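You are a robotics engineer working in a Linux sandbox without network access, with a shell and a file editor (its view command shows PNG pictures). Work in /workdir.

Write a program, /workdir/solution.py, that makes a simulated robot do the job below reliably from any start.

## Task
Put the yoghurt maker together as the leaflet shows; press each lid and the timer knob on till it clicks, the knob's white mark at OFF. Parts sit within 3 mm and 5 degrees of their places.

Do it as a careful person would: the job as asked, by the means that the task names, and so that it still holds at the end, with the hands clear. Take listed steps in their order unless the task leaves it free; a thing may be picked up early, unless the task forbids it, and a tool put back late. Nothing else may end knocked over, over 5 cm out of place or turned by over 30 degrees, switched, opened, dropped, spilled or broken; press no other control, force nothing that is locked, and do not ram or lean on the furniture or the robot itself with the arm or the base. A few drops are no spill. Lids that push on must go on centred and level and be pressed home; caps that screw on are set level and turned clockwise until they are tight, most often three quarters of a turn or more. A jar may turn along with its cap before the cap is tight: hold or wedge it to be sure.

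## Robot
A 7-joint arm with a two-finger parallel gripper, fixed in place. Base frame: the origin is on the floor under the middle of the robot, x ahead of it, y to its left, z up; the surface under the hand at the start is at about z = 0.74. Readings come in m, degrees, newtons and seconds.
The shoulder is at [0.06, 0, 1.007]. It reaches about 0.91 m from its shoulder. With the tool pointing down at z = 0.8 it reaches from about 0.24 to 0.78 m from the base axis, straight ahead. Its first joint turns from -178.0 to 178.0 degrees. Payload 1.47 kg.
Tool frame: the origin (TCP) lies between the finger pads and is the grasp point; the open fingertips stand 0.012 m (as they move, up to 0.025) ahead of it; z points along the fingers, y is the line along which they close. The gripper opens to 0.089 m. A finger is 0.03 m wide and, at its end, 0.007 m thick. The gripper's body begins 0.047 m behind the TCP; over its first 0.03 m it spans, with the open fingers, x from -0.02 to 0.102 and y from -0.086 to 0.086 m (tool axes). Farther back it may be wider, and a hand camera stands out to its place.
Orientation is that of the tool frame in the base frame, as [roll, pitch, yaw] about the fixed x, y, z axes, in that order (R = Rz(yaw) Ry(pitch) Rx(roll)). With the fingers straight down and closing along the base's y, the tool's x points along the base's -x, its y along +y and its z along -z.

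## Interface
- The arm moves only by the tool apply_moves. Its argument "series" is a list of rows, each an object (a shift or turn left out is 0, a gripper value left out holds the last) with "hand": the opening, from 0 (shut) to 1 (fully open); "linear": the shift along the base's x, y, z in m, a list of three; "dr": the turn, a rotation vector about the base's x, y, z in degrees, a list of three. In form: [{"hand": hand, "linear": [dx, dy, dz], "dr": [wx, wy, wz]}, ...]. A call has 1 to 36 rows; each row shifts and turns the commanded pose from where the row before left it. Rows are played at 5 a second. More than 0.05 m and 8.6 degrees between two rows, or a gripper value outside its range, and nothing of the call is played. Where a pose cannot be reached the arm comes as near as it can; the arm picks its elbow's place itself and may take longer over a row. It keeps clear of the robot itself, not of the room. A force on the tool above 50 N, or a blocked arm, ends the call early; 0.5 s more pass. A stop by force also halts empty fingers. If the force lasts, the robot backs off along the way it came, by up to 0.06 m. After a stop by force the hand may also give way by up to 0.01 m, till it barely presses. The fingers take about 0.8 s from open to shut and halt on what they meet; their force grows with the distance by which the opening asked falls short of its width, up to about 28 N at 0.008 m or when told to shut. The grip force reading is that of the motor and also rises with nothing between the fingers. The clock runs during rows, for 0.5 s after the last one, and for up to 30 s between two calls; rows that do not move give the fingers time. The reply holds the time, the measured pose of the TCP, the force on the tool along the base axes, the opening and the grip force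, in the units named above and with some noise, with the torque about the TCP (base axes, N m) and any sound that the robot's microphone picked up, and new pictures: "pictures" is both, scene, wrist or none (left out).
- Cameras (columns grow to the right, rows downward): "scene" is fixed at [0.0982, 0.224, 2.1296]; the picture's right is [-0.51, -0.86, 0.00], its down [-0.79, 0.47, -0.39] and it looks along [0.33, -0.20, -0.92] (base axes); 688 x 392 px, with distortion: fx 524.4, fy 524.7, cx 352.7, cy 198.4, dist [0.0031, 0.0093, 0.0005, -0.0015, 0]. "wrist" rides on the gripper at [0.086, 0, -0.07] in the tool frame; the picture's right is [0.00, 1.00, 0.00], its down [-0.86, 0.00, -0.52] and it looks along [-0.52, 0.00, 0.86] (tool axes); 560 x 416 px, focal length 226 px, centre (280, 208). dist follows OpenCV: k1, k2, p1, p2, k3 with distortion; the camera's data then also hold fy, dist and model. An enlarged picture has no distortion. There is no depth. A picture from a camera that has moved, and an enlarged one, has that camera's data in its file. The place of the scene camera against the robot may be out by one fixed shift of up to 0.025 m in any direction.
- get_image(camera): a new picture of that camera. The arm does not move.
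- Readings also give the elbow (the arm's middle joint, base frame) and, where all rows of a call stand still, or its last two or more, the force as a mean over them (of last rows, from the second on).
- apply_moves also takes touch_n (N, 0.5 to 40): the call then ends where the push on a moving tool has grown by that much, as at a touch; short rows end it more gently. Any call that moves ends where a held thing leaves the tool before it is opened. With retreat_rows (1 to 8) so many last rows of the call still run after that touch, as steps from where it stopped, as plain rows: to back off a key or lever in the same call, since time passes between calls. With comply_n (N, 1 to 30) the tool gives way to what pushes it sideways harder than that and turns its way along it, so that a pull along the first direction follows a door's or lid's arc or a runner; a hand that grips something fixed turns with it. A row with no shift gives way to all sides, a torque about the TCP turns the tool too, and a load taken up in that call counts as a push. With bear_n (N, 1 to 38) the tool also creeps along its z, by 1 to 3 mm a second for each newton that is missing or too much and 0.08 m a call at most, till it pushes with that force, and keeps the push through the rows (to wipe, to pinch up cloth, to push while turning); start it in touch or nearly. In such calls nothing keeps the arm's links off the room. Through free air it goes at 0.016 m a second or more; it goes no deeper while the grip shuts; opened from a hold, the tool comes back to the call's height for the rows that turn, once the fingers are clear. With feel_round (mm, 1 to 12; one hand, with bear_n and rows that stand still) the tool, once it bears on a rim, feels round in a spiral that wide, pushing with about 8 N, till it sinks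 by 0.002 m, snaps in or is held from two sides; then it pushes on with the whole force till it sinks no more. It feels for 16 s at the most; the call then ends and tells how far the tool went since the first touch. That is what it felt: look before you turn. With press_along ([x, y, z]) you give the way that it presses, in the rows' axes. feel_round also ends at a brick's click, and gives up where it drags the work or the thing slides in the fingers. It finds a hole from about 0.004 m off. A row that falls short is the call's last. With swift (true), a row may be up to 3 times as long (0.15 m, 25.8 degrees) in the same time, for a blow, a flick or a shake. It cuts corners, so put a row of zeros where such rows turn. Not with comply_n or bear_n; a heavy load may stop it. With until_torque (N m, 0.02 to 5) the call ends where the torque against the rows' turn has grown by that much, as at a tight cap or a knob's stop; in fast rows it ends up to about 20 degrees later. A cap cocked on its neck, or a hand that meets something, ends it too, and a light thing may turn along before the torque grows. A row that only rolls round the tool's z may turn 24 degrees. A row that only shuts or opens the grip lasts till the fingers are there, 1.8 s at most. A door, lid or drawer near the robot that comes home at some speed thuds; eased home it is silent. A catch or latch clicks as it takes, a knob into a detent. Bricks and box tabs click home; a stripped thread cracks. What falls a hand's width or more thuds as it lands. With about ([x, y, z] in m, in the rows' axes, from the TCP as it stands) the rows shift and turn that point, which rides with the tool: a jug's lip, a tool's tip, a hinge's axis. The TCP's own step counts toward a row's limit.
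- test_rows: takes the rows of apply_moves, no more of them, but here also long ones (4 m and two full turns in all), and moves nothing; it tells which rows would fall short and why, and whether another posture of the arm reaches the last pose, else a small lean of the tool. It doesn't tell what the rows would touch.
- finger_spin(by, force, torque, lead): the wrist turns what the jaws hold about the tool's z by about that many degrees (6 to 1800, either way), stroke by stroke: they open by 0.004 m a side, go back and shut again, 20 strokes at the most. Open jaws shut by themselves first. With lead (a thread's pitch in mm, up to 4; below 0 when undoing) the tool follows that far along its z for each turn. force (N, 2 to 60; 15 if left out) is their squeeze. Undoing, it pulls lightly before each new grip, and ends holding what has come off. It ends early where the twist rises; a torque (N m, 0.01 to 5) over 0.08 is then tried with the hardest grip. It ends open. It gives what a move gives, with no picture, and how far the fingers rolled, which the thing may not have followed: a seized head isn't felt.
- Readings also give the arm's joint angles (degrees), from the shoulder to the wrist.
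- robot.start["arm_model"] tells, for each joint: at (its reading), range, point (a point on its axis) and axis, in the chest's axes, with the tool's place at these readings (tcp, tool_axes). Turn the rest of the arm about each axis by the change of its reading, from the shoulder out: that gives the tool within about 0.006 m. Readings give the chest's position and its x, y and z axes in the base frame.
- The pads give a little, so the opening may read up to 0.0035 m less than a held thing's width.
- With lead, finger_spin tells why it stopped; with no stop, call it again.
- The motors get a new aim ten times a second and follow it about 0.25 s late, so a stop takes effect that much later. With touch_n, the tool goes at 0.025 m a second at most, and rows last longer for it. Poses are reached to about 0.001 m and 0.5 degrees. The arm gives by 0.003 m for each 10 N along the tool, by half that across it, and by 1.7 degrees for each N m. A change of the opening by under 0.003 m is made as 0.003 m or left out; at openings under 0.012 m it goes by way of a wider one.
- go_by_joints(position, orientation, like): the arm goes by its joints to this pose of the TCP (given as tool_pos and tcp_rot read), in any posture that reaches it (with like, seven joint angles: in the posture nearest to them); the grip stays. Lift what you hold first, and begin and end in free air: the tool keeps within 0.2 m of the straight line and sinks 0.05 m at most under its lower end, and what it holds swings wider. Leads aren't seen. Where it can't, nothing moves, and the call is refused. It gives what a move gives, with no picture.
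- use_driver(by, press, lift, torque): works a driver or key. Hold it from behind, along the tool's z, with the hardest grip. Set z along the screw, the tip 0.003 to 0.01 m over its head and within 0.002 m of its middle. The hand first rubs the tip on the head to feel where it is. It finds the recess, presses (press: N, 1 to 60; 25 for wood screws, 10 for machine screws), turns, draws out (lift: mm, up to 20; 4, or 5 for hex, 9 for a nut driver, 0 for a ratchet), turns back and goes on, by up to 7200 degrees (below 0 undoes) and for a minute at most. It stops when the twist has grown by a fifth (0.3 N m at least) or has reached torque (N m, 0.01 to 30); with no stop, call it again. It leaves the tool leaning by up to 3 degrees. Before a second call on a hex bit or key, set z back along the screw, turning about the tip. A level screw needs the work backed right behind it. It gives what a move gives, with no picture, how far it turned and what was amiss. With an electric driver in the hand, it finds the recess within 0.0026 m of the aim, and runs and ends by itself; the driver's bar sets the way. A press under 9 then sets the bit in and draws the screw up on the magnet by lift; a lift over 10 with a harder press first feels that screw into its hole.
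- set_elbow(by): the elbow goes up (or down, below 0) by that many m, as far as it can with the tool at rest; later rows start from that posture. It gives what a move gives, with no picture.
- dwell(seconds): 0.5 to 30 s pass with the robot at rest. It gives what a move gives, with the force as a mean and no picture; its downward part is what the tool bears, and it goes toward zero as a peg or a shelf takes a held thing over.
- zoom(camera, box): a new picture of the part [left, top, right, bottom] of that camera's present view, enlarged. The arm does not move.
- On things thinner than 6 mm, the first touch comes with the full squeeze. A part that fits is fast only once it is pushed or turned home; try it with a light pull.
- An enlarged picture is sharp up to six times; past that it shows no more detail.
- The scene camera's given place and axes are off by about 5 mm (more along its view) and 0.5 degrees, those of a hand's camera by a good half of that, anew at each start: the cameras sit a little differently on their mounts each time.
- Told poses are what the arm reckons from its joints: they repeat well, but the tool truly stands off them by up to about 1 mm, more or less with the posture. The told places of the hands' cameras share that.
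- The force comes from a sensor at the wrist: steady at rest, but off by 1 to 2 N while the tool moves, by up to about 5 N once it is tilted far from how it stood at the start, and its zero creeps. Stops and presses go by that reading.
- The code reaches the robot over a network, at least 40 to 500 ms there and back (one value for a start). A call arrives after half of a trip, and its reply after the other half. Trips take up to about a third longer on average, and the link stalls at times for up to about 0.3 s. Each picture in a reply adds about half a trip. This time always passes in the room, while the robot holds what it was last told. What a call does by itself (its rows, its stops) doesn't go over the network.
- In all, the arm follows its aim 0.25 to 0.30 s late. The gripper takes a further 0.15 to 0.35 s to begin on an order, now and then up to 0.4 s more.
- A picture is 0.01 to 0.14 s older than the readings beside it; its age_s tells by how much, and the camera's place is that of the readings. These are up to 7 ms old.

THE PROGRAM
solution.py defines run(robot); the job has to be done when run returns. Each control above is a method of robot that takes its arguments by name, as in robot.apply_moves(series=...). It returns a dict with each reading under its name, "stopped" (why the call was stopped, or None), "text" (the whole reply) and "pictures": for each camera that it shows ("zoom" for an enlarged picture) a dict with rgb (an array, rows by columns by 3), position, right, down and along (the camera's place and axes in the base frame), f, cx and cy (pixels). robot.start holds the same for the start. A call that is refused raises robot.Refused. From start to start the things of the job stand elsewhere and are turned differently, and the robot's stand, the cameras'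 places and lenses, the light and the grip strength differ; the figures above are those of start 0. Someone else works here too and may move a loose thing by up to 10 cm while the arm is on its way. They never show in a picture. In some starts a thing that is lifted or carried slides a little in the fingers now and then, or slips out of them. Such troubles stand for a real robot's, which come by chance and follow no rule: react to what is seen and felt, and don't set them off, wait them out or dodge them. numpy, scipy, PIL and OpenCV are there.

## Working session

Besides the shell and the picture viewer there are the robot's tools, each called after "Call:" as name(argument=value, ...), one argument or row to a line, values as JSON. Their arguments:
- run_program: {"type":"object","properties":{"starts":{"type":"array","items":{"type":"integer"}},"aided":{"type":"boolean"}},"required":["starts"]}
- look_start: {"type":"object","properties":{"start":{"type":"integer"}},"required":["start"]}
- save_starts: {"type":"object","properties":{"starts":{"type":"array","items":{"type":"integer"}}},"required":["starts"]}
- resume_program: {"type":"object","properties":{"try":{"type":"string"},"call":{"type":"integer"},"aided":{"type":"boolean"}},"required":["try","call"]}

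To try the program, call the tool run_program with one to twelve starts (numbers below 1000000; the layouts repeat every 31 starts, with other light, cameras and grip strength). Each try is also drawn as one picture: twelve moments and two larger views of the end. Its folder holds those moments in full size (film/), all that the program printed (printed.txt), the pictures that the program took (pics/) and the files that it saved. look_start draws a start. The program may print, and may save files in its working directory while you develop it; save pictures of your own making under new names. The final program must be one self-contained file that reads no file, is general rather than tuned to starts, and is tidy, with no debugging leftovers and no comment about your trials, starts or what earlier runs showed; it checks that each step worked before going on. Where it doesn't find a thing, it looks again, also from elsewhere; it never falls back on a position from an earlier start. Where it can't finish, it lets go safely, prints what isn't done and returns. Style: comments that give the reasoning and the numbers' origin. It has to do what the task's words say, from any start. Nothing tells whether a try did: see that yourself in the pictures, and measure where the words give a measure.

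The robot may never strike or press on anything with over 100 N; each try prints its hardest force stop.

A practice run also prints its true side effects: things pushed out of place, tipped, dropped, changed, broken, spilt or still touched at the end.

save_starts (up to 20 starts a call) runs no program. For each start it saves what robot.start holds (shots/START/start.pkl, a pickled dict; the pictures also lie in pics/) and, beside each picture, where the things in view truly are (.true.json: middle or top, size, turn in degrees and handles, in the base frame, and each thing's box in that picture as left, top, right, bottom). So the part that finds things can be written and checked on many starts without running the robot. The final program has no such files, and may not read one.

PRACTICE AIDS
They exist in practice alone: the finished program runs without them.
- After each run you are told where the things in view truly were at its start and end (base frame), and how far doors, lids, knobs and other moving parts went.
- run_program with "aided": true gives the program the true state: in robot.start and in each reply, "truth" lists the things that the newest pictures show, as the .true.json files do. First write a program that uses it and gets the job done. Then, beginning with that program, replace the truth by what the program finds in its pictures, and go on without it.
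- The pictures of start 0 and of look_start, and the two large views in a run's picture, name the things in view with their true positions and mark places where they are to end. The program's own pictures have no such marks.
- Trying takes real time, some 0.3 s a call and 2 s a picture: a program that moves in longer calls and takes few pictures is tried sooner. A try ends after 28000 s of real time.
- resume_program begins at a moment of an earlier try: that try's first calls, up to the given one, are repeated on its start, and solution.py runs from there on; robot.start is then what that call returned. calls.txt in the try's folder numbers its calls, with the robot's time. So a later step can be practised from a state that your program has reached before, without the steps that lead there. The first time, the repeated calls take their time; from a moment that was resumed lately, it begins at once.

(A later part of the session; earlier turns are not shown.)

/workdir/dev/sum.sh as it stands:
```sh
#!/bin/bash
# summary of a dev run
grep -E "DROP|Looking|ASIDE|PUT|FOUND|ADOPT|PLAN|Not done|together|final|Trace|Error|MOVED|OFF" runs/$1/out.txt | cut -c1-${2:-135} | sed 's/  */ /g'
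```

Call:
run_program(
  starts=[1,2,4,5,6,7,8,10],
  aided=true,
)

```text
start 1: the program ran to its end; ended at 838 s after 484 calls; force stops 0; side effects: none; picture: runs/013_start1/film.png
truly, at the start (base frame, m): yoghurt maker base middle [0.632, -0.058, 0.773], turned -77.0 degrees; green jar rack middle [0.804, -0.412, 0.78], turned 161.0 degrees; glass yoghurt jar middle [0.409, -0.022, 0.775], turned 104.0 degrees; glass yoghurt jar middle [0.572, -0.275, 0.775], turned -84.0 degrees; glass yoghurt jar middle [0.366, -0.405, 0.775], turned -51.0 degrees; glass yoghurt jar middle [0.536, -0.521, 0.775], turned -107.0 degrees; glass yoghurt jar middle [0.463, -0.3, 0.775], turned -175.0 degrees; clear dome cover middle [0.635, 0.224, 0.789], turned -92.0 degrees; yellow jar lid middle [0.381, 0.07, 0.747], turned 174.0 degrees; yellow jar lid middle [0.4, 0.179, 0.747], turned 81.0 degrees; yellow jar lid middle [0.409, 0.32, 0.747], turned -96.0 degrees; yellow jar lid middle [0.581, 0.386, 0.747], turned 176.0 degrees; yellow jar lid middle [0.693, 0.383, 0.747], turned -97.0 degrees; black timer knob middle [0.426, -0.156, 0.749], turned 167.0 degrees
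truly, at the end (base frame, m): yoghurt maker base middle [0.632, -0.058, 0.773], turned -77.0 degrees; green jar rack middle [0.659, -0.051, 0.814], turned -149.0 degrees; glass yoghurt jar middle [0.717, -0.077, 0.809], turned 78.0 degrees; glass yoghurt jar middle [0.626, 0.003, 0.809], turned -97.0 degrees; glass yoghurt jar middle [0.652, -0.114, 0.809], turned 72.0 degrees; glass yoghurt jar middle [0.597, -0.065, 0.809], turned -49.0 degrees; glass yoghurt jar middle [0.7, -0.004, 0.809], turned -77.0 degrees; clear dome cover middle [0.659, -0.052, 0.847], turned -119.0 degrees; yellow jar lid middle [0.717, -0.077, 0.84], turned 142.0 degrees; yellow jar lid middle [0.7, -0.004, 0.84], turned 0.0 degrees; yellow jar lid middle [0.652, -0.114, 0.84], turned -147.0 degrees; yellow jar lid middle [0.626, 0.003, 0.84], turned 80.0 degrees; yellow jar lid middle [0.597, -0.065, 0.84], turned 169.0 degrees; black timer knob middle [0.527, -0.082, 0.786], turned -74.0 degrees

start 2: the program ran to its end; ended at 812 s after 502 calls; force stops 0; side effects: none; picture: runs/013_start2/film.png
truly, at the start (base frame, m): yoghurt maker base middle [0.601, 0.03, 0.773], turned -92.0 degrees; green jar rack middle [0.691, -0.236, 0.78], turned -75.0 degrees; glass yoghurt jar middle [0.465, -0.179, 0.775], turned 149.0 degrees; glass yoghurt jar middle [0.351, -0.304, 0.775], turned 144.0 degrees; glass yoghurt jar middle [0.361, -0.399, 0.775], turned -124.0 degrees; glass yoghurt jar middle [0.52, -0.335, 0.775], turned -126.0 degrees; glass yoghurt jar middle [0.688, -0.484, 0.775], turned -88.0 degrees; clear dome cover middle [0.678, 0.321, 0.789], turned 0.0 degrees; yellow jar lid middle [0.355, 0.09, 0.747], turned 124.0 degrees; yellow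 jar lid middle [0.417, 0.224, 0.747], turned 121.0 degrees; yellow jar lid middle [0.366, 0.367, 0.747], turned -32.0 degrees; yellow jar lid middle [0.505, 0.367, 0.747], turned -27.0 degrees; yellow jar lid middle [0.758, 0.495, 0.747], turned -109.0 degrees; black timer knob middle [0.407, -0.028, 0.749], turned -157.0 degrees
truly, at the end (base frame, m): yoghurt maker base middle [0.601, 0.03, 0.773], turned -92.0 degrees; green jar rack middle [0.629, 0.029, 0.814], turned -20.0 degrees; glass yoghurt jar middle [0.681, 0.065, 0.809], turned -143.0 degrees; glass yoghurt jar middle [0.678, -0.009, 0.809], turned 152.0 degrees; glass yoghurt jar middle [0.608, -0.03, 0.809], turned -16.0 degrees; glass yoghurt jar middle [0.613, 0.09, 0.809], turned -153.0 degrees; glass yoghurt jar middle [0.566, 0.031, 0.809], turned -50.0 degrees; clear dome cover middle [0.629, 0.03, 0.847], turned -27.0 degrees; yellow jar lid middle [0.678, -0.009, 0.84], turned 106.0 degrees; yellow jar lid middle [0.681, 0.065, 0.84], turned 29.0 degrees; yellow jar lid middle [0.608, -0.03, 0.84], turned -94.0 degrees; yellow jar lid middle [0.613, 0.09, 0.84], turned -145.0 degrees; yellow jar lid middle [0.566, 0.031, 0.84], turned -151.0 degrees; black timer knob middle [0.494, 0.034, 0.786], turned -92.0 degrees

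start 4: the program ran to its end; ended at 959 s after 592 calls; force stops 0; side effects: none; picture: runs/013_start4/film.png
truly, at the start (base frame, m): yoghurt maker base middle [0.603, 0.07, 0.773], turned -90.0 degrees; green jar rack middle [0.673, -0.204, 0.78], turned -84.0 degrees; glass yoghurt jar middle [0.403, 0.188, 0.775], turned 112.0 degrees; glass yoghurt jar middle [0.577, -0.41, 0.775], turned -95.0 degrees; glass yoghurt jar middle [0.439, -0.322, 0.775], turned -165.0 degrees; glass yoghurt jar middle [0.762, -0.45, 0.775], turned -85.0 degrees; glass yoghurt jar middle [0.387, -0.102, 0.775], turned -113.0 degrees; clear dome cover middle [0.705, 0.311, 0.789], turned -94.0 degrees; yellow jar lid middle [0.366, 0.285, 0.747], turned 16.0 degrees; yellow jar lid middle [0.458, 0.31, 0.747], turned -115.0 degrees; yellow jar lid middle [0.42, 0.427, 0.747], turned -105.0 degrees; yellow jar lid middle [0.563, 0.483, 0.747], turned 88.0 degrees; yellow jar lid middle [0.55, 0.604, 0.747], turned -171.0 degrees; black timer knob middle [0.402, 0.069, 0.749], turned -53.0 degrees
truly, at the end (base frame, m): yoghurt maker base middle [0.603, 0.07, 0.773], turned -90.0 degrees; green jar rack middle [0.631, 0.071, 0.814], turned -90.0 degrees; glass yoghurt jar middle [0.681, 0.108, 0.809], turned 131.0 degrees; glass yoghurt jar middle [0.611, 0.13, 0.809], turned -113.0 degrees; glass yoghurt jar middle [0.612, 0.011, 0.809], turned -70.0 degrees; glass yoghurt jar middle [0.567, 0.071, 0.809], turned -51.0 degrees; glass yoghurt jar middle [0.682, 0.034, 0.809], turned -136.0 degrees; clear dome cover middle [0.631, 0.07, 0.847], turned -114.0 degrees; yellow jar lid middle [0.682, 0.034, 0.84], turned -19.0 degrees; yellow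 jar lid middle [0.681, 0.108, 0.84], turned -115.0 degrees; yellow jar lid middle [0.612, 0.011, 0.84], turned -126.0 degrees; yellow jar lid middle [0.611, 0.13, 0.84], turned 58.0 degrees; yellow jar lid middle [0.567, 0.071, 0.84], turned -157.0 degrees; black timer knob middle [0.495, 0.07, 0.786], turned -91.0 degrees

start 5: the program ran to its end; ended at 904 s after 482 calls; force stops 0; side effects: none; picture: runs/013_start5/film.png
truly, at the start (base frame, m): yoghurt maker base middle [0.603, 0.02, 0.773], turned -90.0 degrees; green jar rack middle [0.693, -0.233, 0.78], turned -77.0 degrees; glass yoghurt jar middle [0.345, 0.007, 0.775], turned -142.0 degrees; glass yoghurt jar middle [0.524, -0.312, 0.775], turned -84.0 degrees; glass yoghurt jar middle [0.428, -0.215, 0.775], turned -78.0 degrees; glass yoghurt jar middle [0.407, -0.302, 0.775], turned 42.0 degrees; glass yoghurt jar middle [0.65, -0.44, 0.775], turned -49.0 degrees; clear dome cover middle [0.703, 0.273, 0.789], turned -92.0 degrees; yellow jar lid middle [0.413, 0.213, 0.747], turned -96.0 degrees; yellow jar lid middle [0.52, 0.242, 0.747], turned -91.0 degrees; yellow jar lid middle [0.526, 0.327, 0.747], turned -115.0 degrees; yellow jar lid middle [0.422, 0.447, 0.747], turned 22.0 degrees; yellow jar lid middle [0.698, 0.492, 0.747], turned 147.0 degrees; black timer knob middle [0.428, 0.071, 0.749], turned 96.0 degrees
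truly, at the end (base frame, m): yoghurt maker base middle [0.603, 0.02, 0.773], turned -90.0 degrees; green jar rack middle [0.631, 0.02, 0.814], turned -90.0 degrees; glass yoghurt jar middle [0.681, -0.018, 0.809], turned -17.0 degrees; glass yoghurt jar middle [0.611, 0.079, 0.809], turned -109.0 degrees; glass yoghurt jar middle [0.682, 0.057, 0.809], turned 27.0 degrees; glass yoghurt jar middle [0.612, -0.041, 0.809], turned 142.0 degrees; glass yoghurt jar middle [0.567, 0.019, 0.809], turned -14.0 degrees; clear dome cover middle [0.631, 0.02, 0.847], turned -113.0 degrees; yellow jar lid middle [0.681, -0.018, 0.84], turned -132.0 degrees; yellow jar lid middle [0.682, 0.057, 0.84], turned 74.0 degrees; yellow jar lid middle [0.612, -0.041, 0.84], turned 120.0 degrees; yellow jar lid middle [0.611, 0.079, 0.84], turned -18.0 degrees; yellow jar lid middle [0.567, 0.019, 0.84], turned -174.0 degrees; black timer knob middle [0.495, 0.02, 0.786], turned -91.0 degrees

start 6: the program ran to its end; ended at 1604 s after 931 calls; force stops 0; side effects: none; picture: runs/013_start6/film.png
truly, at the start (base frame, m): yoghurt maker base middle [0.599, 0.033, 0.773], turned -89.0 degrees; green jar rack middle [0.682, -0.249, 0.78], turned -83.0 degrees; glass yoghurt jar middle [0.5, -0.173, 0.775], turned 152.0 degrees; glass yoghurt jar middle [0.371, -0.188, 0.775], turned -42.0 degrees; glass yoghurt jar middle [0.486, -0.281, 0.775], turned -76.0 degrees; glass yoghurt jar middle [0.456, -0.399, 0.775], turned -21.0 degrees; glass yoghurt jar middle [0.76, -0.452, 0.775], turned -100.0 degrees; clear dome cover middle [0.703, 0.28, 0.789], turned -86.0 degrees; yellow jar lid middle [0.381, 0.168, 0.747], turned -8.0 degrees; yellow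 jar lid middle [0.487, 0.191, 0.747], turned 179.0 degrees; yellow jar lid middle [0.288, 0.255, 0.747], turned 119.0 degrees; yellow jar lid middle [0.452, 0.385, 0.747], turned 11.0 degrees; yellow jar lid middle [0.68, 0.449, 0.747], turned -2.0 degrees; black timer knob middle [0.383, 0.013, 0.749], turned 22.0 degrees
truly, at the end (base frame, m): yoghurt maker base middle [0.599, 0.033, 0.773], turned -89.0 degrees; green jar rack middle [0.627, 0.033, 0.814], turned -89.0 degrees; glass yoghurt jar middle [0.677, 0.071, 0.809], turned -137.0 degrees; glass yoghurt jar middle [0.679, -0.003, 0.809], turned -46.0 degrees; glass yoghurt jar middle [0.609, -0.028, 0.809], turned 16.0 degrees; glass yoghurt jar middle [0.607, 0.093, 0.809], turned -35.0 degrees; glass yoghurt jar middle [0.564, 0.032, 0.809], turned -70.0 degrees; clear dome cover middle [0.627, 0.033, 0.847], turned -105.0 degrees; yellow jar lid middle [0.677, 0.071, 0.84], turned 3.0 degrees; yellow jar lid middle [0.609, -0.028, 0.84], turned 145.0 degrees; yellow jar lid middle [0.679, -0.003, 0.84], turned 70.0 degrees; yellow jar lid middle [0.607, 0.093, 0.84], turned -24.0 degrees; yellow jar lid middle [0.564, 0.032, 0.84], turned -36.0 degrees; black timer knob middle [0.44, -0.038, 0.749], turned 18.0 degrees

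start 7: the program ran to its end; ended at 701 s after 467 calls; force stops 0; side effects: none; picture: runs/013_start7/film.png
truly, at the start (base frame, m): yoghurt maker base middle [0.603, 0.02, 0.773], turned -90.0 degrees; green jar rack middle [0.666, -0.242, 0.78], turned -87.0 degrees; glass yoghurt jar middle [0.344, -0.063, 0.775], turned 31.0 degrees; glass yoghurt jar middle [0.303, -0.206, 0.775], turned 117.0 degrees; glass yoghurt jar middle [0.479, -0.25, 0.775], turned -116.0 degrees; glass yoghurt jar middle [0.389, -0.402, 0.775], turned -105.0 degrees; glass yoghurt jar middle [0.527, -0.432, 0.775], turned 77.0 degrees; clear dome cover middle [0.705, 0.263, 0.789], turned -92.0 degrees; yellow jar lid middle [0.42, 0.223, 0.747], turned -89.0 degrees; yellow jar lid middle [0.52, 0.227, 0.747], turned -144.0 degrees; yellow jar lid middle [0.461, 0.357, 0.747], turned -148.0 degrees; yellow jar lid middle [0.466, 0.495, 0.747], turned -166.0 degrees; yellow jar lid middle [0.677, 0.437, 0.747], turned -17.0 degrees; black timer knob middle [0.483, -0.18, 0.749], turned 173.0 degrees
truly, at the end (base frame, m): yoghurt maker base middle [0.603, 0.02, 0.773], turned -90.0 degrees; green jar rack middle [0.631, 0.021, 0.814], turned -90.0 degrees; glass yoghurt jar middle [0.681, -0.016, 0.809], turned 5.0 degrees; glass yoghurt jar middle [0.682, 0.058, 0.809], turned -153.0 degrees; glass yoghurt jar middle [0.611, 0.081, 0.809], turned -144.0 degrees; glass yoghurt jar middle [0.611, -0.039, 0.809], turned 5.0 degrees; glass yoghurt jar middle [0.567, 0.02, 0.809], turned 122.0 degrees; clear dome cover middle [0.631, 0.02, 0.847], turned -112.0 degrees; yellow jar lid middle [0.681, -0.016, 0.84], turned -124.0 degrees; yellow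 jar lid middle [0.682, 0.058, 0.84], turned 116.0 degrees; yellow jar lid middle [0.611, -0.039, 0.84], turned 162.0 degrees; yellow jar lid middle [0.611, 0.081, 0.84], turned 154.0 degrees; yellow jar lid middle [0.567, 0.02, 0.84], turned -17.0 degrees; black timer knob middle [0.495, 0.02, 0.786], turned -90.0 degrees

start 8: the program ran to its end; ended at 987 s after 506 calls; force stops 0; side effects: none; picture: runs/013_start8/film.png
truly, at the start (base frame, m): yoghurt maker base middle [0.603, -0.08, 0.773], turned -90.0 degrees; green jar rack middle [0.606, -0.333, 0.78], turned -85.0 degrees; glass yoghurt jar middle [0.393, -0.11, 0.775], turned -17.0 degrees; glass yoghurt jar middle [0.378, -0.219, 0.775], turned -142.0 degrees; glass yoghurt jar middle [0.376, -0.314, 0.775], turned -55.0 degrees; glass yoghurt jar middle [0.447, -0.466, 0.775], turned -131.0 degrees; glass yoghurt jar middle [0.688, -0.562, 0.775], turned 123.0 degrees; clear dome cover middle [0.678, 0.196, 0.789], turned -88.0 degrees; yellow jar lid middle [0.465, 0.095, 0.747], turned -92.0 degrees; yellow jar lid middle [0.492, 0.206, 0.747], turned -111.0 degrees; yellow jar lid middle [0.392, 0.262, 0.747], turned 161.0 degrees; yellow jar lid middle [0.575, 0.381, 0.747], turned -171.0 degrees; yellow jar lid middle [0.817, 0.405, 0.747], turned 47.0 degrees; black timer knob middle [0.397, 0.05, 0.749], turned -73.0 degrees
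truly, at the end (base frame, m): yoghurt maker base middle [0.603, -0.08, 0.773], turned -90.0 degrees; green jar rack middle [0.631, -0.081, 0.814], turned -90.0 degrees; glass yoghurt jar middle [0.681, -0.118, 0.809], turned -32.0 degrees; glass yoghurt jar middle [0.681, -0.045, 0.809], turned -58.0 degrees; glass yoghurt jar middle [0.611, -0.141, 0.809], turned 50.0 degrees; glass yoghurt jar middle [0.611, -0.021, 0.809], turned -141.0 degrees; glass yoghurt jar middle [0.568, -0.08, 0.809], turned 152.0 degrees; clear dome cover middle [0.63, -0.08, 0.847], turned -113.0 degrees; yellow jar lid middle [0.681, -0.118, 0.84], turned -112.0 degrees; yellow jar lid middle [0.611, -0.141, 0.84], turned 104.0 degrees; yellow jar lid middle [0.681, -0.045, 0.84], turned -159.0 degrees; yellow jar lid middle [0.611, -0.021, 0.84], turned 164.0 degrees; yellow jar lid middle [0.568, -0.08, 0.84], turned -53.0 degrees; black timer knob middle [0.495, -0.08, 0.786], turned -89.0 degrees

start 10: the program ran to its end; ended at 898 s after 546 calls; force stops 0; side effects: none; picture: runs/013_start10/film.png
truly, at the start (base frame, m): yoghurt maker base middle [0.603, 0.07, 0.773], turned -90.0 degrees; green jar rack middle [0.688, -0.19, 0.78], turned -77.0 degrees; glass yoghurt jar middle [0.456, -0.107, 0.775], turned -6.0 degrees; glass yoghurt jar middle [0.352, -0.088, 0.775], turned -143.0 degrees; glass yoghurt jar middle [0.494, -0.205, 0.775], turned 24.0 degrees; glass yoghurt jar middle [0.448, -0.392, 0.775], turned 45.0 degrees; glass yoghurt jar middle [0.78, -0.373, 0.775], turned 32.0 degrees; clear dome cover middle [0.678, 0.319, 0.789], turned -88.0 degrees; yellow jar lid middle [0.411, 0.245, 0.747], turned 20.0 degrees;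 yellow jar lid middle [0.276, 0.256, 0.747], turned 36.0 degrees; yellow jar lid middle [0.419, 0.45, 0.747], turned 119.0 degrees; yellow jar lid middle [0.524, 0.488, 0.747], turned -112.0 degrees; yellow jar lid middle [0.635, 0.502, 0.747], turned -73.0 degrees; black timer knob middle [0.412, 0.026, 0.749], turned 126.0 degrees
truly, at the end (base frame, m): yoghurt maker base middle [0.603, 0.07, 0.773], turned -90.0 degrees; green jar rack middle [0.631, 0.071, 0.814], turned -18.0 degrees; glass yoghurt jar middle [0.682, 0.108, 0.809], turned 58.0 degrees; glass yoghurt jar middle [0.682, 0.033, 0.809], turned -163.0 degrees; glass yoghurt jar middle [0.611, 0.011, 0.809], turned 110.0 degrees; glass yoghurt jar middle [0.611, 0.13, 0.809], turned 30.0 degrees; glass yoghurt jar middle [0.567, 0.07, 0.809], turned 62.0 degrees; clear dome cover middle [0.63, 0.07, 0.847], turned -108.0 degrees; yellow jar lid middle [0.682, 0.108, 0.84], turned -60.0 degrees; yellow jar lid middle [0.682, 0.033, 0.84], turned -10.0 degrees; yellow jar lid middle [0.611, 0.011, 0.84], turned 44.0 degrees; yellow jar lid middle [0.611, 0.13, 0.84], turned -147.0 degrees; yellow jar lid middle [0.567, 0.07, 0.84], turned -113.0 degrees; black timer knob middle [0.495, 0.07, 0.786], turned -91.0 degrees
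```

```bash
cd /workdir; for s in 1 2 4 5 7 8 10; do echo "== $s"; dev/sum.sh 013_start$s | grep -v PLAN; done; echo == 6; dev/sum.sh 013_start6 | grep -v "PLAN [jl]"
```

```text
== 1
[32] TRUTH OFF [ 1.82 -0.77 1.29] 0 0
[35] TRUTH OFF [0.92 1.03 1.79] 0 0
[38] TRUTH OFF [0.77 0.91 1.66] 0 0
Looking again: the jar is not where it was seen.
[79] TRUTH OFF [ 2.18 0.45 -0.53] 0 0
[81] TRUTH OFF [ 2.11 0.02 -0.56] 0 0
[85] TRUTH OFF [ 2.32 -0.53 -0.98] 0 0
[154] TRUTH OFF [ 1.93 -0.77 0.11] 0 0
Looking again: the lid is not where it was seen.
[258] TRUTH OFF [ 2.05 -0.09 -0.05] 0 0
[296] TRUTH OFF [ 1.99 -0.69 -0.3 ] 0 0
[370] MOVED IN HAND [-0.3 0.08 -5.33]
[413] TRUTH OFF [ 2.3 -0.14 -0.41] 0 0
[417] TRUTH OFF [2.09 0.17 0.32] 0 0
[480] final mark 3.3
The yoghurt maker is put together.
== 2
[137] MOVED IN HAND [-0.36 -0.02 -0.47]
[146] ASIDE jar [ 0.69 -0.48 0.74] 0.0 tilt 24.0 twist -2.38 0.05
[155] PUT jar [ 0.51 -0.34] 0.13 24.09 -0.03
[348] ASIDE dome [0.68 0.32 0.74] 0.0 tilt 8.0 twist 2.54 0.03
[357] PUT dome [ 0.51 -0.32] 0.35 8.05 -0.04
[369] ASIDE lid [0.76 0.49 0.74] 0.0 tilt 48.0 twist 4.7 0.06
[378] MOVED IN HAND [-0.31 0.02 -0.3 ]
[378] TRUTH OFF [ 0.51 -1.17 0.9 ] 0 4
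[378] PUT lid [0.53 0.38] 0.04 51.67 -0.04
[381] TRUTH OFF [0.64 0.04 1.28] 4 0
[498] final mark -0.14
The yoghurt maker is put together.
== 4
[65] TRUTH OFF [ 1.97 -0.5 0.22] 1 0
[69] TRUTH OFF [ 2.02 -0.22 -0.17] 1 0
[174] ASIDE jar [ 0.76 -0.45 0.74] 0.0 tilt 36.0 twist 2.72 0.05
[183] PUT jar [ 0.59 -0.25] 0.07 36.29 -0.03
[200] FOUND jar [ 591.52 -254.7 775.27] lean 0.0 err [ 0.48 0.7 -0.27] true tilt 0
Looking again: the part slipped out of the fingers.
[476] ASIDE knob [0.4 0.07 0.74] 0.0 tilt 0.0 twist -4.45 0.03
Looking again: the part slipped out of the fingers.
[502] FOUND knob [447.31 117.88 749.77] lean 180.0 err [-0.31 0.12 -0.77] true tilt 180
[502] ASIDE knob [0.45 0.12 0.76] 180.0 tilt 28.0 twist 90.98 0.03
[510] PUT knob [ 0.48 -0.31] 90.0 62.0 -46.69
[514] MOVED IN HAND [-1.03 0.46 -0.45]
[524] ASIDE knob [ 0.48 -0.31 0.75] 90.0 tilt 28.0 twist -43.28 0.03
[530] MOVED IN HAND [-2.49 0.54 0.42]
[530] PUT knob [0.44 0.46] 0.0 63.4 -0.05
[534] TRUTH OFF [ 2.3 -0.68 -0.31] 1 0
[588] final mark -0.76
The yoghurt maker is put together.
== 5
Looking again: the jar is not where it was seen.
[178] MOVED IN HAND [ 0.08 0.01 -0.94]
[178] TRUTH OFF [-1.51 -0.27 1.69] 0 1
[340] ASIDE lid [0.7 0.49 0.74] 0.0 tilt 28.0 twist 2.39 0.06
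[349] PUT lid [ 0.53 -0.3 ] 0.01 27.87 -0.04
[478] final mark -1.34
The yoghurt maker is put together.
== 7
Looking again: the jar is not where it was seen.
[463] final mark -0.51
The yoghurt maker is put together.
== 8
[115] MOVED IN HAND [-0.06 0.03 -0.63]
[147] ASIDE jar [ 0.69 -0.56 0.74] 0.0 tilt 36.0 twist 1.9 0.05
Looking again: the jar is not where it was seen.
[163] ASIDE jar [ 0.72 -0.49 0.74] 0.0 tilt 32.0 twist 6.52 0.05
[172] PUT jar [ 0.55 -0.34] 0.36 31.88 0.01
[189] FOUND jar [ 550.01 -337.55 774.81] lean 0.0 err [0.99 0.55 0.19] true tilt 0
[198] MOVED IN HAND [-0.02 0.16 0.89]
[198] TRUTH OFF [ 1.7 -1.1 -0.82] 0 3
[200] TRUTH OFF [ 1.95 -1.39 -0.68] 3 0
[204] TRUTH OFF [ 1.94 -0.91 -0.55] 3 0
[369] ASIDE lid [0.82 0.4 0.74] 0.0 tilt 48.0 twist -8.19 0.06
[378] MOVED IN HAND [0.22 0.03 0.91]
[378] TRUTH OFF [ 1.42 -1.03 -0.18] 0 7
[378] PUT lid [ 0.49 -0.36] 0.06 40.77 -0.0
[381] TRUTH OFF [ 0.95 -1.14 0.4 ] 7 0
[502] final mark 0.91
The yoghurt maker is put together.
== 10
[59] FOUND jar [351.79 -88.02 775.43] lean 0.0 err [ 0.21 0.02 -0.43] true tilt 0
[143] MOVED IN HAND [-0.41 -0.09 -0.29]
[152] ASIDE jar [ 0.78 -0.37 0.74] 0.0 tilt 28.0 twist -2.59 0.05
[161] PUT jar [ 0.59 -0.23] 0.07 28.28 0.02
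Looking again: the knob won't go in.
[478] PUT knob [ 0.55 -0.34] 0.18 0.28 0.01
[542] final mark -0.92
The yoghurt maker is put together.
== 6
[23] PLAN rack [ 0.68 -0.25] 0.0 10.0
Looking again: the part slipped out of the fingers.
[43] PLAN rack [ 0.68 -0.25] 0.0 0.0
[83] TRUTH OFF [ 1.03 -1.38 -1.04] 0 0
[112] TRUTH OFF [ 1.84 -0.68 -0.55] 0 0
[152] TRUTH OFF [ 1. -1.45 -0.96] 0 0
[167] ASIDE jar [ 0.76 -0.45 0.74] 0.0 tilt 32.0 twist 2.94 0.05
[176] PUT jar [ 0.59 -0.25] 0.43 32.08 -0.03
[196] MOVED IN HAND [0.37 0.21 0.34]
[196] TRUTH OFF [ 1.66 -1.52 -0.64] 0 2
[202] TRUTH OFF [ 1.8 -0.54 -0.7 ] 2 0
[234] TRUTH OFF [ 1.55 -0.88 -1.31] 0 0
[411] PLAN dome [0.7 0.28] 10.0 0.0
[423] TRUTH OFF [ 1.73 -1.46 -0.05] 0 0
[443] PLAN knob [0.38 0.01] 0.0 -90.0
Looking again: the knob's mark can't be read.
[463] PLAN knob [0.38 0.01] 0.0 -90.0
Looking again: the knob's mark can't be read.
[491] FOUND knob None
[493] PLAN knob [0.38 0.01] 0.0 -90.0
Looking again: the knob's mark can't be read.
[521] FOUND knob None
[523] PLAN knob [0.38 0.01] 0.0 -90.0
Looking again: the knob's mark can't be read.
[543] PLAN knob [0.38 0.01] 0.0 -90.0
Looking again: the knob's mark can't be read.
[563] PLAN knob [0.38 0.01] 0.0 -90.0
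Looking again: the knob's mark can't be read.
[591] FOUND knob None
[593] PLAN knob [0.38 0.01] 0.0 -90.0
Looking again: the knob is not where it was seen.
[616] FOUND knob None
[618] PLAN knob [ 0.44 -0.04] 0.0 -85.0
Looking again: the knob's mark can't be read.
[638] PLAN knob [ 0.44 -0.04] 0.0 -85.0
Looking again: the knob's mark can't be read.
[658] PLAN knob [ 0.44 -0.04] 0.0 -85.0
Looking again: the knob's mark can't be read.
[686] FOUND knob None
[688] PLAN knob [ 0.44 -0.04] 0.0 -85.0
Looking again: the knob's mark can't be read.
[716] FOUND knob None
[718] PLAN knob [ 0.44 -0.04] 0.0 -85.0
Looking again: the knob's mark can't be read.
[738] PLAN knob [ 0.44 -0.04] 0.0 -85.0
Looking again: the knob's mark can't be read.
[758] PLAN knob [ 0.44 -0.04] 0.0 -85.0
Looking again: the knob's mark can't be read.
[786] FOUND knob None
[788] PLAN knob [ 0.44 -0.04] 0.0 -85.0
Looking again: the knob's mark can't be read.
[816] FOUND knob None
[818] PLAN knob [ 0.44 -0.04] 0.0 -85.0
Looking again: the knob's mark can't be read.
[838] PLAN knob [ 0.44 -0.04] 0.0 -85.0
Looking again: the knob's mark can't be read.
[858] PLAN knob [ 0.44 -0.04] 0.0 -85.0
Looking again: the knob's mark can't be read.
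[886] FOUND knob None
[888] PLAN knob [ 0.44 -0.04] 0.0 -85.0
Looking again: the knob's mark can't be read.
[916] FOUND knob None
[918] PLAN knob [ 0.44 -0.04] 0.0 -85.0
Looking again: the knob's mark can't be read.
Not done: 1 x knob not in place.
```

```bash
cd /workdir && sed -n '/^\[44[0-9]\]/,/^\[46[0-9]\]/p' runs/013_start6/out.txt | head -30; grep -n -E "^4[4-5][0-9] " runs/013_start6/log.txt | cut -c1-170; cat dev/pics.py; cat dev/lib.py; grep -E "solid" runs/013_start6/out.txt | head -3
```

```text
[441] survey ['knob']
[443] locate knob [-2.85 -0.64  0.  ] 0.93
[443] PLAN knob [0.38 0.01] 0.0 -90.0
[446] locate knob [-0.2   0.62 -0.  ] 0.89
[450] locate knob [-0.44  0.49 -0.  ] 0.93
Looking again: the knob's mark can't be read.
[461] survey ['knob']
440:440 apply {'n': 10, 'd': [-29.8, -320.2, 0.5], 'h': 88.8} t=665.8 p=[0.4702, -0.3194, 1.1196] F=[-0.1, 0.3, -1.0] gap=0.0889 q=[-1, -11, -33, 109, -9, 58, 6] 
441:441 get_image
442:442 apply {'n': 11, 'd': [-85.3, 332.4, -177.2], 'h': 88.8} t=669.5 p=[0.3847, 0.0128, 0.9421] F=[0.0, -0.1, -1.0] gap=0.0889 q=[18, -28, -15, 147, -8, 61, 7] 
443:443 zoom
444:444 apply {'n': 14, 'd': [-2.7, -0.4, 0.3], 'h': 42.0} t=674.2 p=[0.3828, 0.0126, 0.9427] F=[0.0, 0.1, -1.0] gap=0.0423 q=[0, -28, 2, 147, 1, 60, 89] 
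445:445 apply {'touch_n': 5, 'n': 30, 'd': [0.0, 0.0, -146.9], 'h': 42.0} t=680.9 p=[0.3826, 0.0126, 0.7956] F=[0.1, 0.0, -0.8] gap=0.0423 q=[-1, -8, 3, 159, 1, 29, 89] 
446:446 zoom
447:447 apply {'n': 1, 'd': [-0.3, 0.3, 0.1], 'h': 42.0} t=682.1 p=[0.3826, 0.0126, 0.7958] F=[0.0, 0.0, -0.8] gap=0.0423 q=[-1, -8, 3, 159, 1, 29, 89] 
448:448 apply {'touch_n': 5, 'n': 6, 'd': [0.0, 0.0, -26.5], 'h': 42.0} t=684.0 p=[0.3821, 0.0134, 0.7695] F=[0.3, -0.1, -0.7] gap=0.0423 q=[-1, -2, 3, 159, 0, 23, 90] 
449:449 apply {'n': 1, 'd': [0.0, 0.0, 0.0], 'h': 18.0} t=685.5 p=[0.3821, 0.0135, 0.7696] F=[-0.1, -0.1, -0.6] gap=0.0276 q=[-1, -2, 3, 159, 0, 23, 90] mean force: [0.07
450:450 zoom
451:451 apply {'n': 2, 'd': [0.0, 0.0, 0.0], 'h': 18.0} t=686.9 p=[0.3821, 0.0135, 0.7696] F=[0.0, 0.0, -0.4] gap=0.0276 q=[-1, -2, 3, 159, 0, 23, 90] mean force: [0.06, 
452:452 apply {'n': 1, 'd': [0.0, 0.0, 0.0], 'h': 35.6} t=688.2 p=[0.3821, 0.0135, 0.7696] F=[0.2, -0.1, -0.5] gap=0.0357 q=[-1, -2, 3, 159, 0, 23, 90] mean force: [0.11,
453:453 apply {'n': 9, 'd': [0.0, 0.0, 173.2], 'h': 35.6} t=690.7 p=[0.3819, 0.0129, 0.9422] F=[0.2, 0.1, -0.9] gap=0.0357 q=[1, -28, 1, 147, 0, 60, 90] 
454:454 apply {'n': 5, 'd': [0.0, 0.0, 137.1], 'h': 35.6} t=693.2 p=[0.3822, 0.0123, 1.0796] F=[0.1, 0.0, -0.5] gap=0.0357 q=[0, -30, 1, 127, 1, 84, 89] 
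455:455 go_by {'position': [0.47, 0.32, 1.1193294656282333], 'orientation': [180.0, -21.999999999999993, 37.97160376105041], 'like': [37.9716037610504, 15.0, 0.0, 105.0, 
456:456 apply {'n': 1, 'd': [0.0, -0.1, 0.5], 'h': 88.8} t=697.3 p=[0.4701, 0.3198, 1.1198] F=[-0.3, -0.3, -1.2] gap=0.0889 q=[33, -9, 5, 110, 1, 57, -1] 
457:457 get_image
458:458 apply {'n': 10, 'd': [29.9, -319.8, -0.5], 'h': 88.8} t=700.3 p=[0.4998, 0.0001, 1.1188] F=[-0.5, 0.1, -1.4] gap=0.0889 q=[17, -25, -14, 123, -8, 60, 6] 
459:459 get_image
# usage: pics.py cols width run:n run:n ...
exec(open('dev/lib.py').read())
C={}; ims=[]
for a in sys.argv[3:]:
    run,n=a.split(':'); n=int(n)
    if run not in C: C[run]=load('runs/'+run)
    im=list(C[run][n][2]['pictures'].values())[0]['rgb'].copy(); cv2.putText(im,a[4:],(3,14),0,.5,(255,0,0),1); ims.append(im)
c=int(sys.argv[1]); ims+=[ims[0]*0]*(-len(ims)%c)
M=np.vstack([np.hstack(ims[i:i+c]) for i in range(0,len(ims),c)])[:,:,::-1]
w=int(sys.argv[2]); M=cv2.resize(M,None,fx=w/M.shape[1],fy=w/M.shape[1],interpolation=cv2.INTER_AREA)
cv2.imwrite('v/a.png',M)
import json,glob,pickle,time,sys
for f in ('a_head','b_vision'): exec(compile(open(f'/workdir/src/{f}.py').read(),f,'exec'))
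np.set_printoptions(precision=2,suppress=True,linewidth=200)
def raw(f):
    f=f.replace('.png','').replace('.json','')
    d=json.load(open(f+'.json')); d={k:(np.array(v) if isinstance(v,list) else v) for k,v in d.items()}
    d['rgb']=cv2.imread(f+'.png')[:,:,::-1].copy(); return d
NAME={'rack':'rack','jar':'jar','lid':'lid','cover':'dome','knob':'knob','base':'base','leaflet':'leaflet'}
def truth(T):
    out={}
    for t in T:
        n=NAME.get(t['name'].split()[-1]); c=np.array(t['centre'],float); c[2]=t['foot_top_z'][0]
        if n=='base': a=np.radians(t['yaw']-90); c[:2]-=0.0272*np.array([np.cos(a),np.sin(a)])
        out.setdefault(n,[]).append(upright(c,t['yaw']-90))
    return out
def overlay(pic,kind,pose):
    im=pic.rgb.astype(np.uint8).copy(); pts,_=outline(pic,kind,pose)
    for p in pic.project(carry(pose,pts)): cv2.circle(im,(int(p[0]),int(p[1])),1,(255,0,0),-1)
    return im
MS=np.array([3*MM]*3+[0.4]*3)
def load(run):
    f=open(run+'/rec.pkl','rb'); out=[]
    while True:
        try: n,k,r=pickle.load(f)
        except EOFError: return out
        for p in (r.get('pictures') or {}).values(): p['rgb']=cv2.imdecode(p['rgb'],-1)
        out.append((n,k,r))
def alltruth(R):
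    T={}
    for n,k,r in R:
        for name,ps in truth(r.get('truth') or []).items():
            for p in ps:
                L=T.setdefault(name,[])
                if all(apart(p,q)>0.01 for q in L): L.append(p)
    return T
KN={k.name:k for k in KINDS}; KN[None]=None
class Run:
    def __init__(s,run):
        s.d=glob.glob(f'runs/{run}*')[0]; s.R=load(s.d); s.base,s.m,s.tc=pickle.load(open(s.d+'/cal.pkl','rb')); s.K={}
        f=open(s.d+'/keep.pkl','rb')
        while True:
            try: k=pickle.load(f); s.K[k[-1]]=k
            except EOFError: break
    def pic(s,n):
        gap=[x[2]['finger_gap'] for x in s.R[:n] if 'finger_gap' in x[2]][-1]
        return Picture(list(s.R[n][2]['pictures'].values())[0],s.m,gap,s.tc)
[491] solid knob [756.85 116.35 908.3 ] 21.78 0.0
[521] solid knob [757.55  42.59 772.81] 83.64 0.11
[591] solid knob [ 764.03 -113.67  914.25] 43.99 0.0
```

```bash
cd /workdir && awk '/PLAN knob/{f=1} f' runs/013_start10/out.txt | cut -c1-150 | head -60
```

```text
[424] PLAN knob [0.41 0.03] 0.0 15.0
[427] locate knob [-0.51 -0.15 -0.  ] 0.99
[431] locate knob [ 0.16 -0.41 -0.  ] 0.88
[431] held [-0.44 -0.17  0.98] 27.6
[433] hold knob 0.05 [-0.    0.05  0.  ] 0.63 27.6
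[433] mark [ 0.01  0.01 -1.83]
[433]   truth [0.43 0.09 0.74] 0 0
[435] hold knob 0.23 [-0.   0.1  0. ] 1.0 27.6
[435] mark [-0.01 -0.01  2.4 ]
[435]   truth [-0.02  0.03  0.19] 0 0
[436] dial [ 0.56 -0.31  0.02] 0.06 6
[439] hold knob 0.22 [ 0.    0.11 -0.  ] 0.99 27.6
[439] mark [-0.   -0.    0.32]
[439]   truth [0.07 0.41 0.49] 0 0
[440] dial [ 0.28 -0.16  0.15] -359.89 2
[442] touch [0. 0. 0.] [ 0.07 -0.63  8.85] [-0.9  0.3  0.2]
[445] touch [1.3 0.  0. ] [0.37 0.27 9.25] [-0.5  0.2 -0.1]
[448] touch [0.  1.3 0. ] [-0.63  0.37  8.95] [-0.8 -0.4  0.5]
[451] touch [-1.3  0.   0. ] [-1.32  0.24  9.35] [1.9 0.  0.5]
[454] touch [-0.  -1.3  0. ] [-0.63 -0.63  8.45] [ 0.1  1.  -0.2]
[457] touch [2.6 0.  0. ] [ 2.27  0.17 10.65] [-0.4  0.2  0.4]
[460] touch [1.62 2.03 0.  ] [ 1.37  1.47 10.15] [-0.9 -0.1  0. ]
[463] touch [-0.58  2.53  0.  ] [-1.13  2.27 10.65] [-0.6  0.3  0.2]
[466] touch [-2.34  1.13  0.  ] [-1.02 -0.06  9.05] [ 1.7 -0.2  0.5]
[469] touch [-2.34 -1.13  0.  ] [-1.53 -0.73  9.55] [0.  0.5 0.3]
[472] touch [-0.58 -2.53  0.  ] [-1.53 -2.53 10.45] [-0.4  0.2  0.4]
[475] touch [ 1.62 -2.03  0.  ] [ 0.97 -2.73 10.65] [-0.5 -0.1  0.4]
Looking again: the knob won't go in.
[478] hold knob 0.11 [ 0.   0.2 -0. ] 1.0 27.6
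[478] mark [ 0.    0.   -0.84]
[478]   truth [0.17 0.47 0.68] 1 0
[478] PUT knob [ 0.55 -0.34] 0.18 0.28 0.01
[480] hold knob 0.14 [ 0.    0.22 -0.  ] 1.0 27.6
[480] mark [ 0.    0.   -0.22]
[480]   truth [ 1.12 -0.31  0.44] 0 0
[484] put [ 0.01 -1.23 -0.02] [-0.5  0.1  0.5]
[494] survey ['knob']
[496] locate knob [-0.03 -0.3   0.  ] 0.96
[496] PLAN knob [ 0.55 -0.34] 0.0 5.0
[499] locate knob [-0.18  0.3  -0.  ] 0.99
[503] locate knob [-0.18  0.5  -0.  ] 0.91
[503] held [-0.57 -0.14  0.01] 27.6
[505] hold knob 0.03 [-0.    0.01 -0.  ] 1.0 27.6
[505]   truth [ 1.34 -0.54 -0.09] 0 0
[507] hold knob 0.17 [-0.   -0.05 -0.  ] 1.0 27.6
[507] mark [-0.   -0.   -0.97]
[507]   truth [0.87 0.67 0.32] 0 0
[508] dial [-0.28  0.09 -0.09] 359.88 6
[511] hold knob 0.14 [-0.    0.23 -0.  ] 0.99 27.6
[511] mark [0.   0.   0.26]
[511]   truth [-0.05  0.61  0.49] 0 0
[512] dial [0.35 0.01 0.18] -0.02 3
[514] touch [0. 0. 0.] [ 0.44 -0.1   8.63] [-0.3  0.2  0.2]
[517] touch [1.3 0.  0. ] [ 1.74  0.6  10.13] [-0.6  0.   0. ]
[520] touch [0.  1.3 0. ] [1.24 0.5  9.13] [-0.5  0.   0.1]
[524] touch [-1.3  0.   0. ] [-0.06 -0.1   0.33] [-0.2 -0.2  0.7]
[529] tips 0 [ 0.73 -0.44 -0.37]
[538] press [ 0.73 -0.74 -1.57] [-2.5 -0.8 30.2] 1
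[542] final mark -0.92
The yoghurt maker is put together.
```

```bash
cd /workdir && python3 - <<'E'
import glob,re
for d in sorted(glob.glob('runs/01[23]_start*')):
    kind=None; L=[]
    for l in open(d+'/out.txt'):
        m=re.search(r'PLAN (\w+)',l)
        if m: kind=m.group(1)
        if ' touch ' in l:
            v=re.findall(r'\[([^\]]*)\]',l); off=[float(x) for x in v[1].split()]; p=[float(x) for x in v[2].split()]
            if not any(off): L.append([kind])
            L[-1].append(p[2])
    print(d[5:], ' '.join(k[0][0]+':'+'/'.join(f'{x:.1f}' for x in k[1:]) for k in L))
E
python3 dev/pics.py 3 1500 013_start6:443 013_start6:446 013_start6:450 013_start10:427 013_start10:431 013_start10:440
```

```text
012_start0 r:0.3 j:1.1 j:3.8 j:-0.1 j:-0.3 j:1.0 l:0.0 l:-0.1 l:0.5 l:1.3 l:1.3 d:0.1 k:8.8/9.9/9.3/0.5
012_start13 r:0.3 j:3.9 j:1.4 j:0.5 j:-0.3 j:-0.2 l:-0.1 l:-0.2 l:0.7 l:0.8 l:1.2 d:0.4
012_start3 r:-0.5 j:0.4 j:0.1 j:-0.3 j:0.5
012_start9 r:2.0 j:0.2 j:-0.3 j:-0.4 j:0.6 j:-0.3 l:0.3 l:-0.2 l:-0.4 l:-0.3 l:0.3
013_start1 r:1.2 j:-1.1 j:-0.4 j:-0.7 j:3.7 j:0.1 l:-1.0 l:-0.8 l:-0.2 l:-0.2 l:0.7 d:-0.4 k:10.3/12.1/10.1/2.3
013_start10 r:-0.2 j:-0.3 j:0.1 j:-0.4 j:0.6 j:-0.8 l:0.5 l:-0.5 l:0.4 l:0.2 l:0.6 d:0.7 k:8.8/9.2/8.9/9.3/8.4/10.7/10.2/10.7/9.1/9.6/10.4/10.7 k:8.6/10.1/9.1/0.3
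013_start2 r:-0.3 j:-0.4 j:-0.4 j:-0.7 j:0.9 j:16.3/-0.7 l:0.1 l:-0.1 l:-0.0 l:-0.1 l:-0.1 d:0.1 k:0.1
013_start4 r:-0.2 j:17.7/17.7/0.0 j:16.4/17.7/17.7/-0.6 j:-0.8 j:17.1/17.4/17.9/16.9/0.8 j:-0.5 l:-0.4 l:0.1 l:-0.3 l:0.2 l:0.8 d:0.7 k:8.3/10.6/9.3/3.4
013_start5 r:0.1 j:0.8 j:-0.1 j:-0.3 j:-0.5 j:1.3 l:0.4 l:0.2 l:0.4 l:0.3 l:0.5 d:0.2 k:9.0/10.0/10.7/0.4
013_start6 r:0.3 j:-0.4 j:-0.2 j:-0.6 j:-0.4 j:0.1 l:-0.1 l:-0.1 l:0.1 l:0.3 l:1.4 d:0.6
013_start7 r:-0.3 j:-0.4 j:-0.5 j:-0.4 j:-0.3 j:0.1 l:-0.4 l:0.4 l:-0.5 l:0.5 l:0.3 d:0.1 k:8.8/8.8/9.8/0.3
013_start8 r:-0.1 j:-0.6 j:-0.5 j:0.8 j:-0.6 j:-0.4 l:-0.3 l:-0.8 l:-0.1 l:0.5 l:0.6 d:0.0 k:0.2
```

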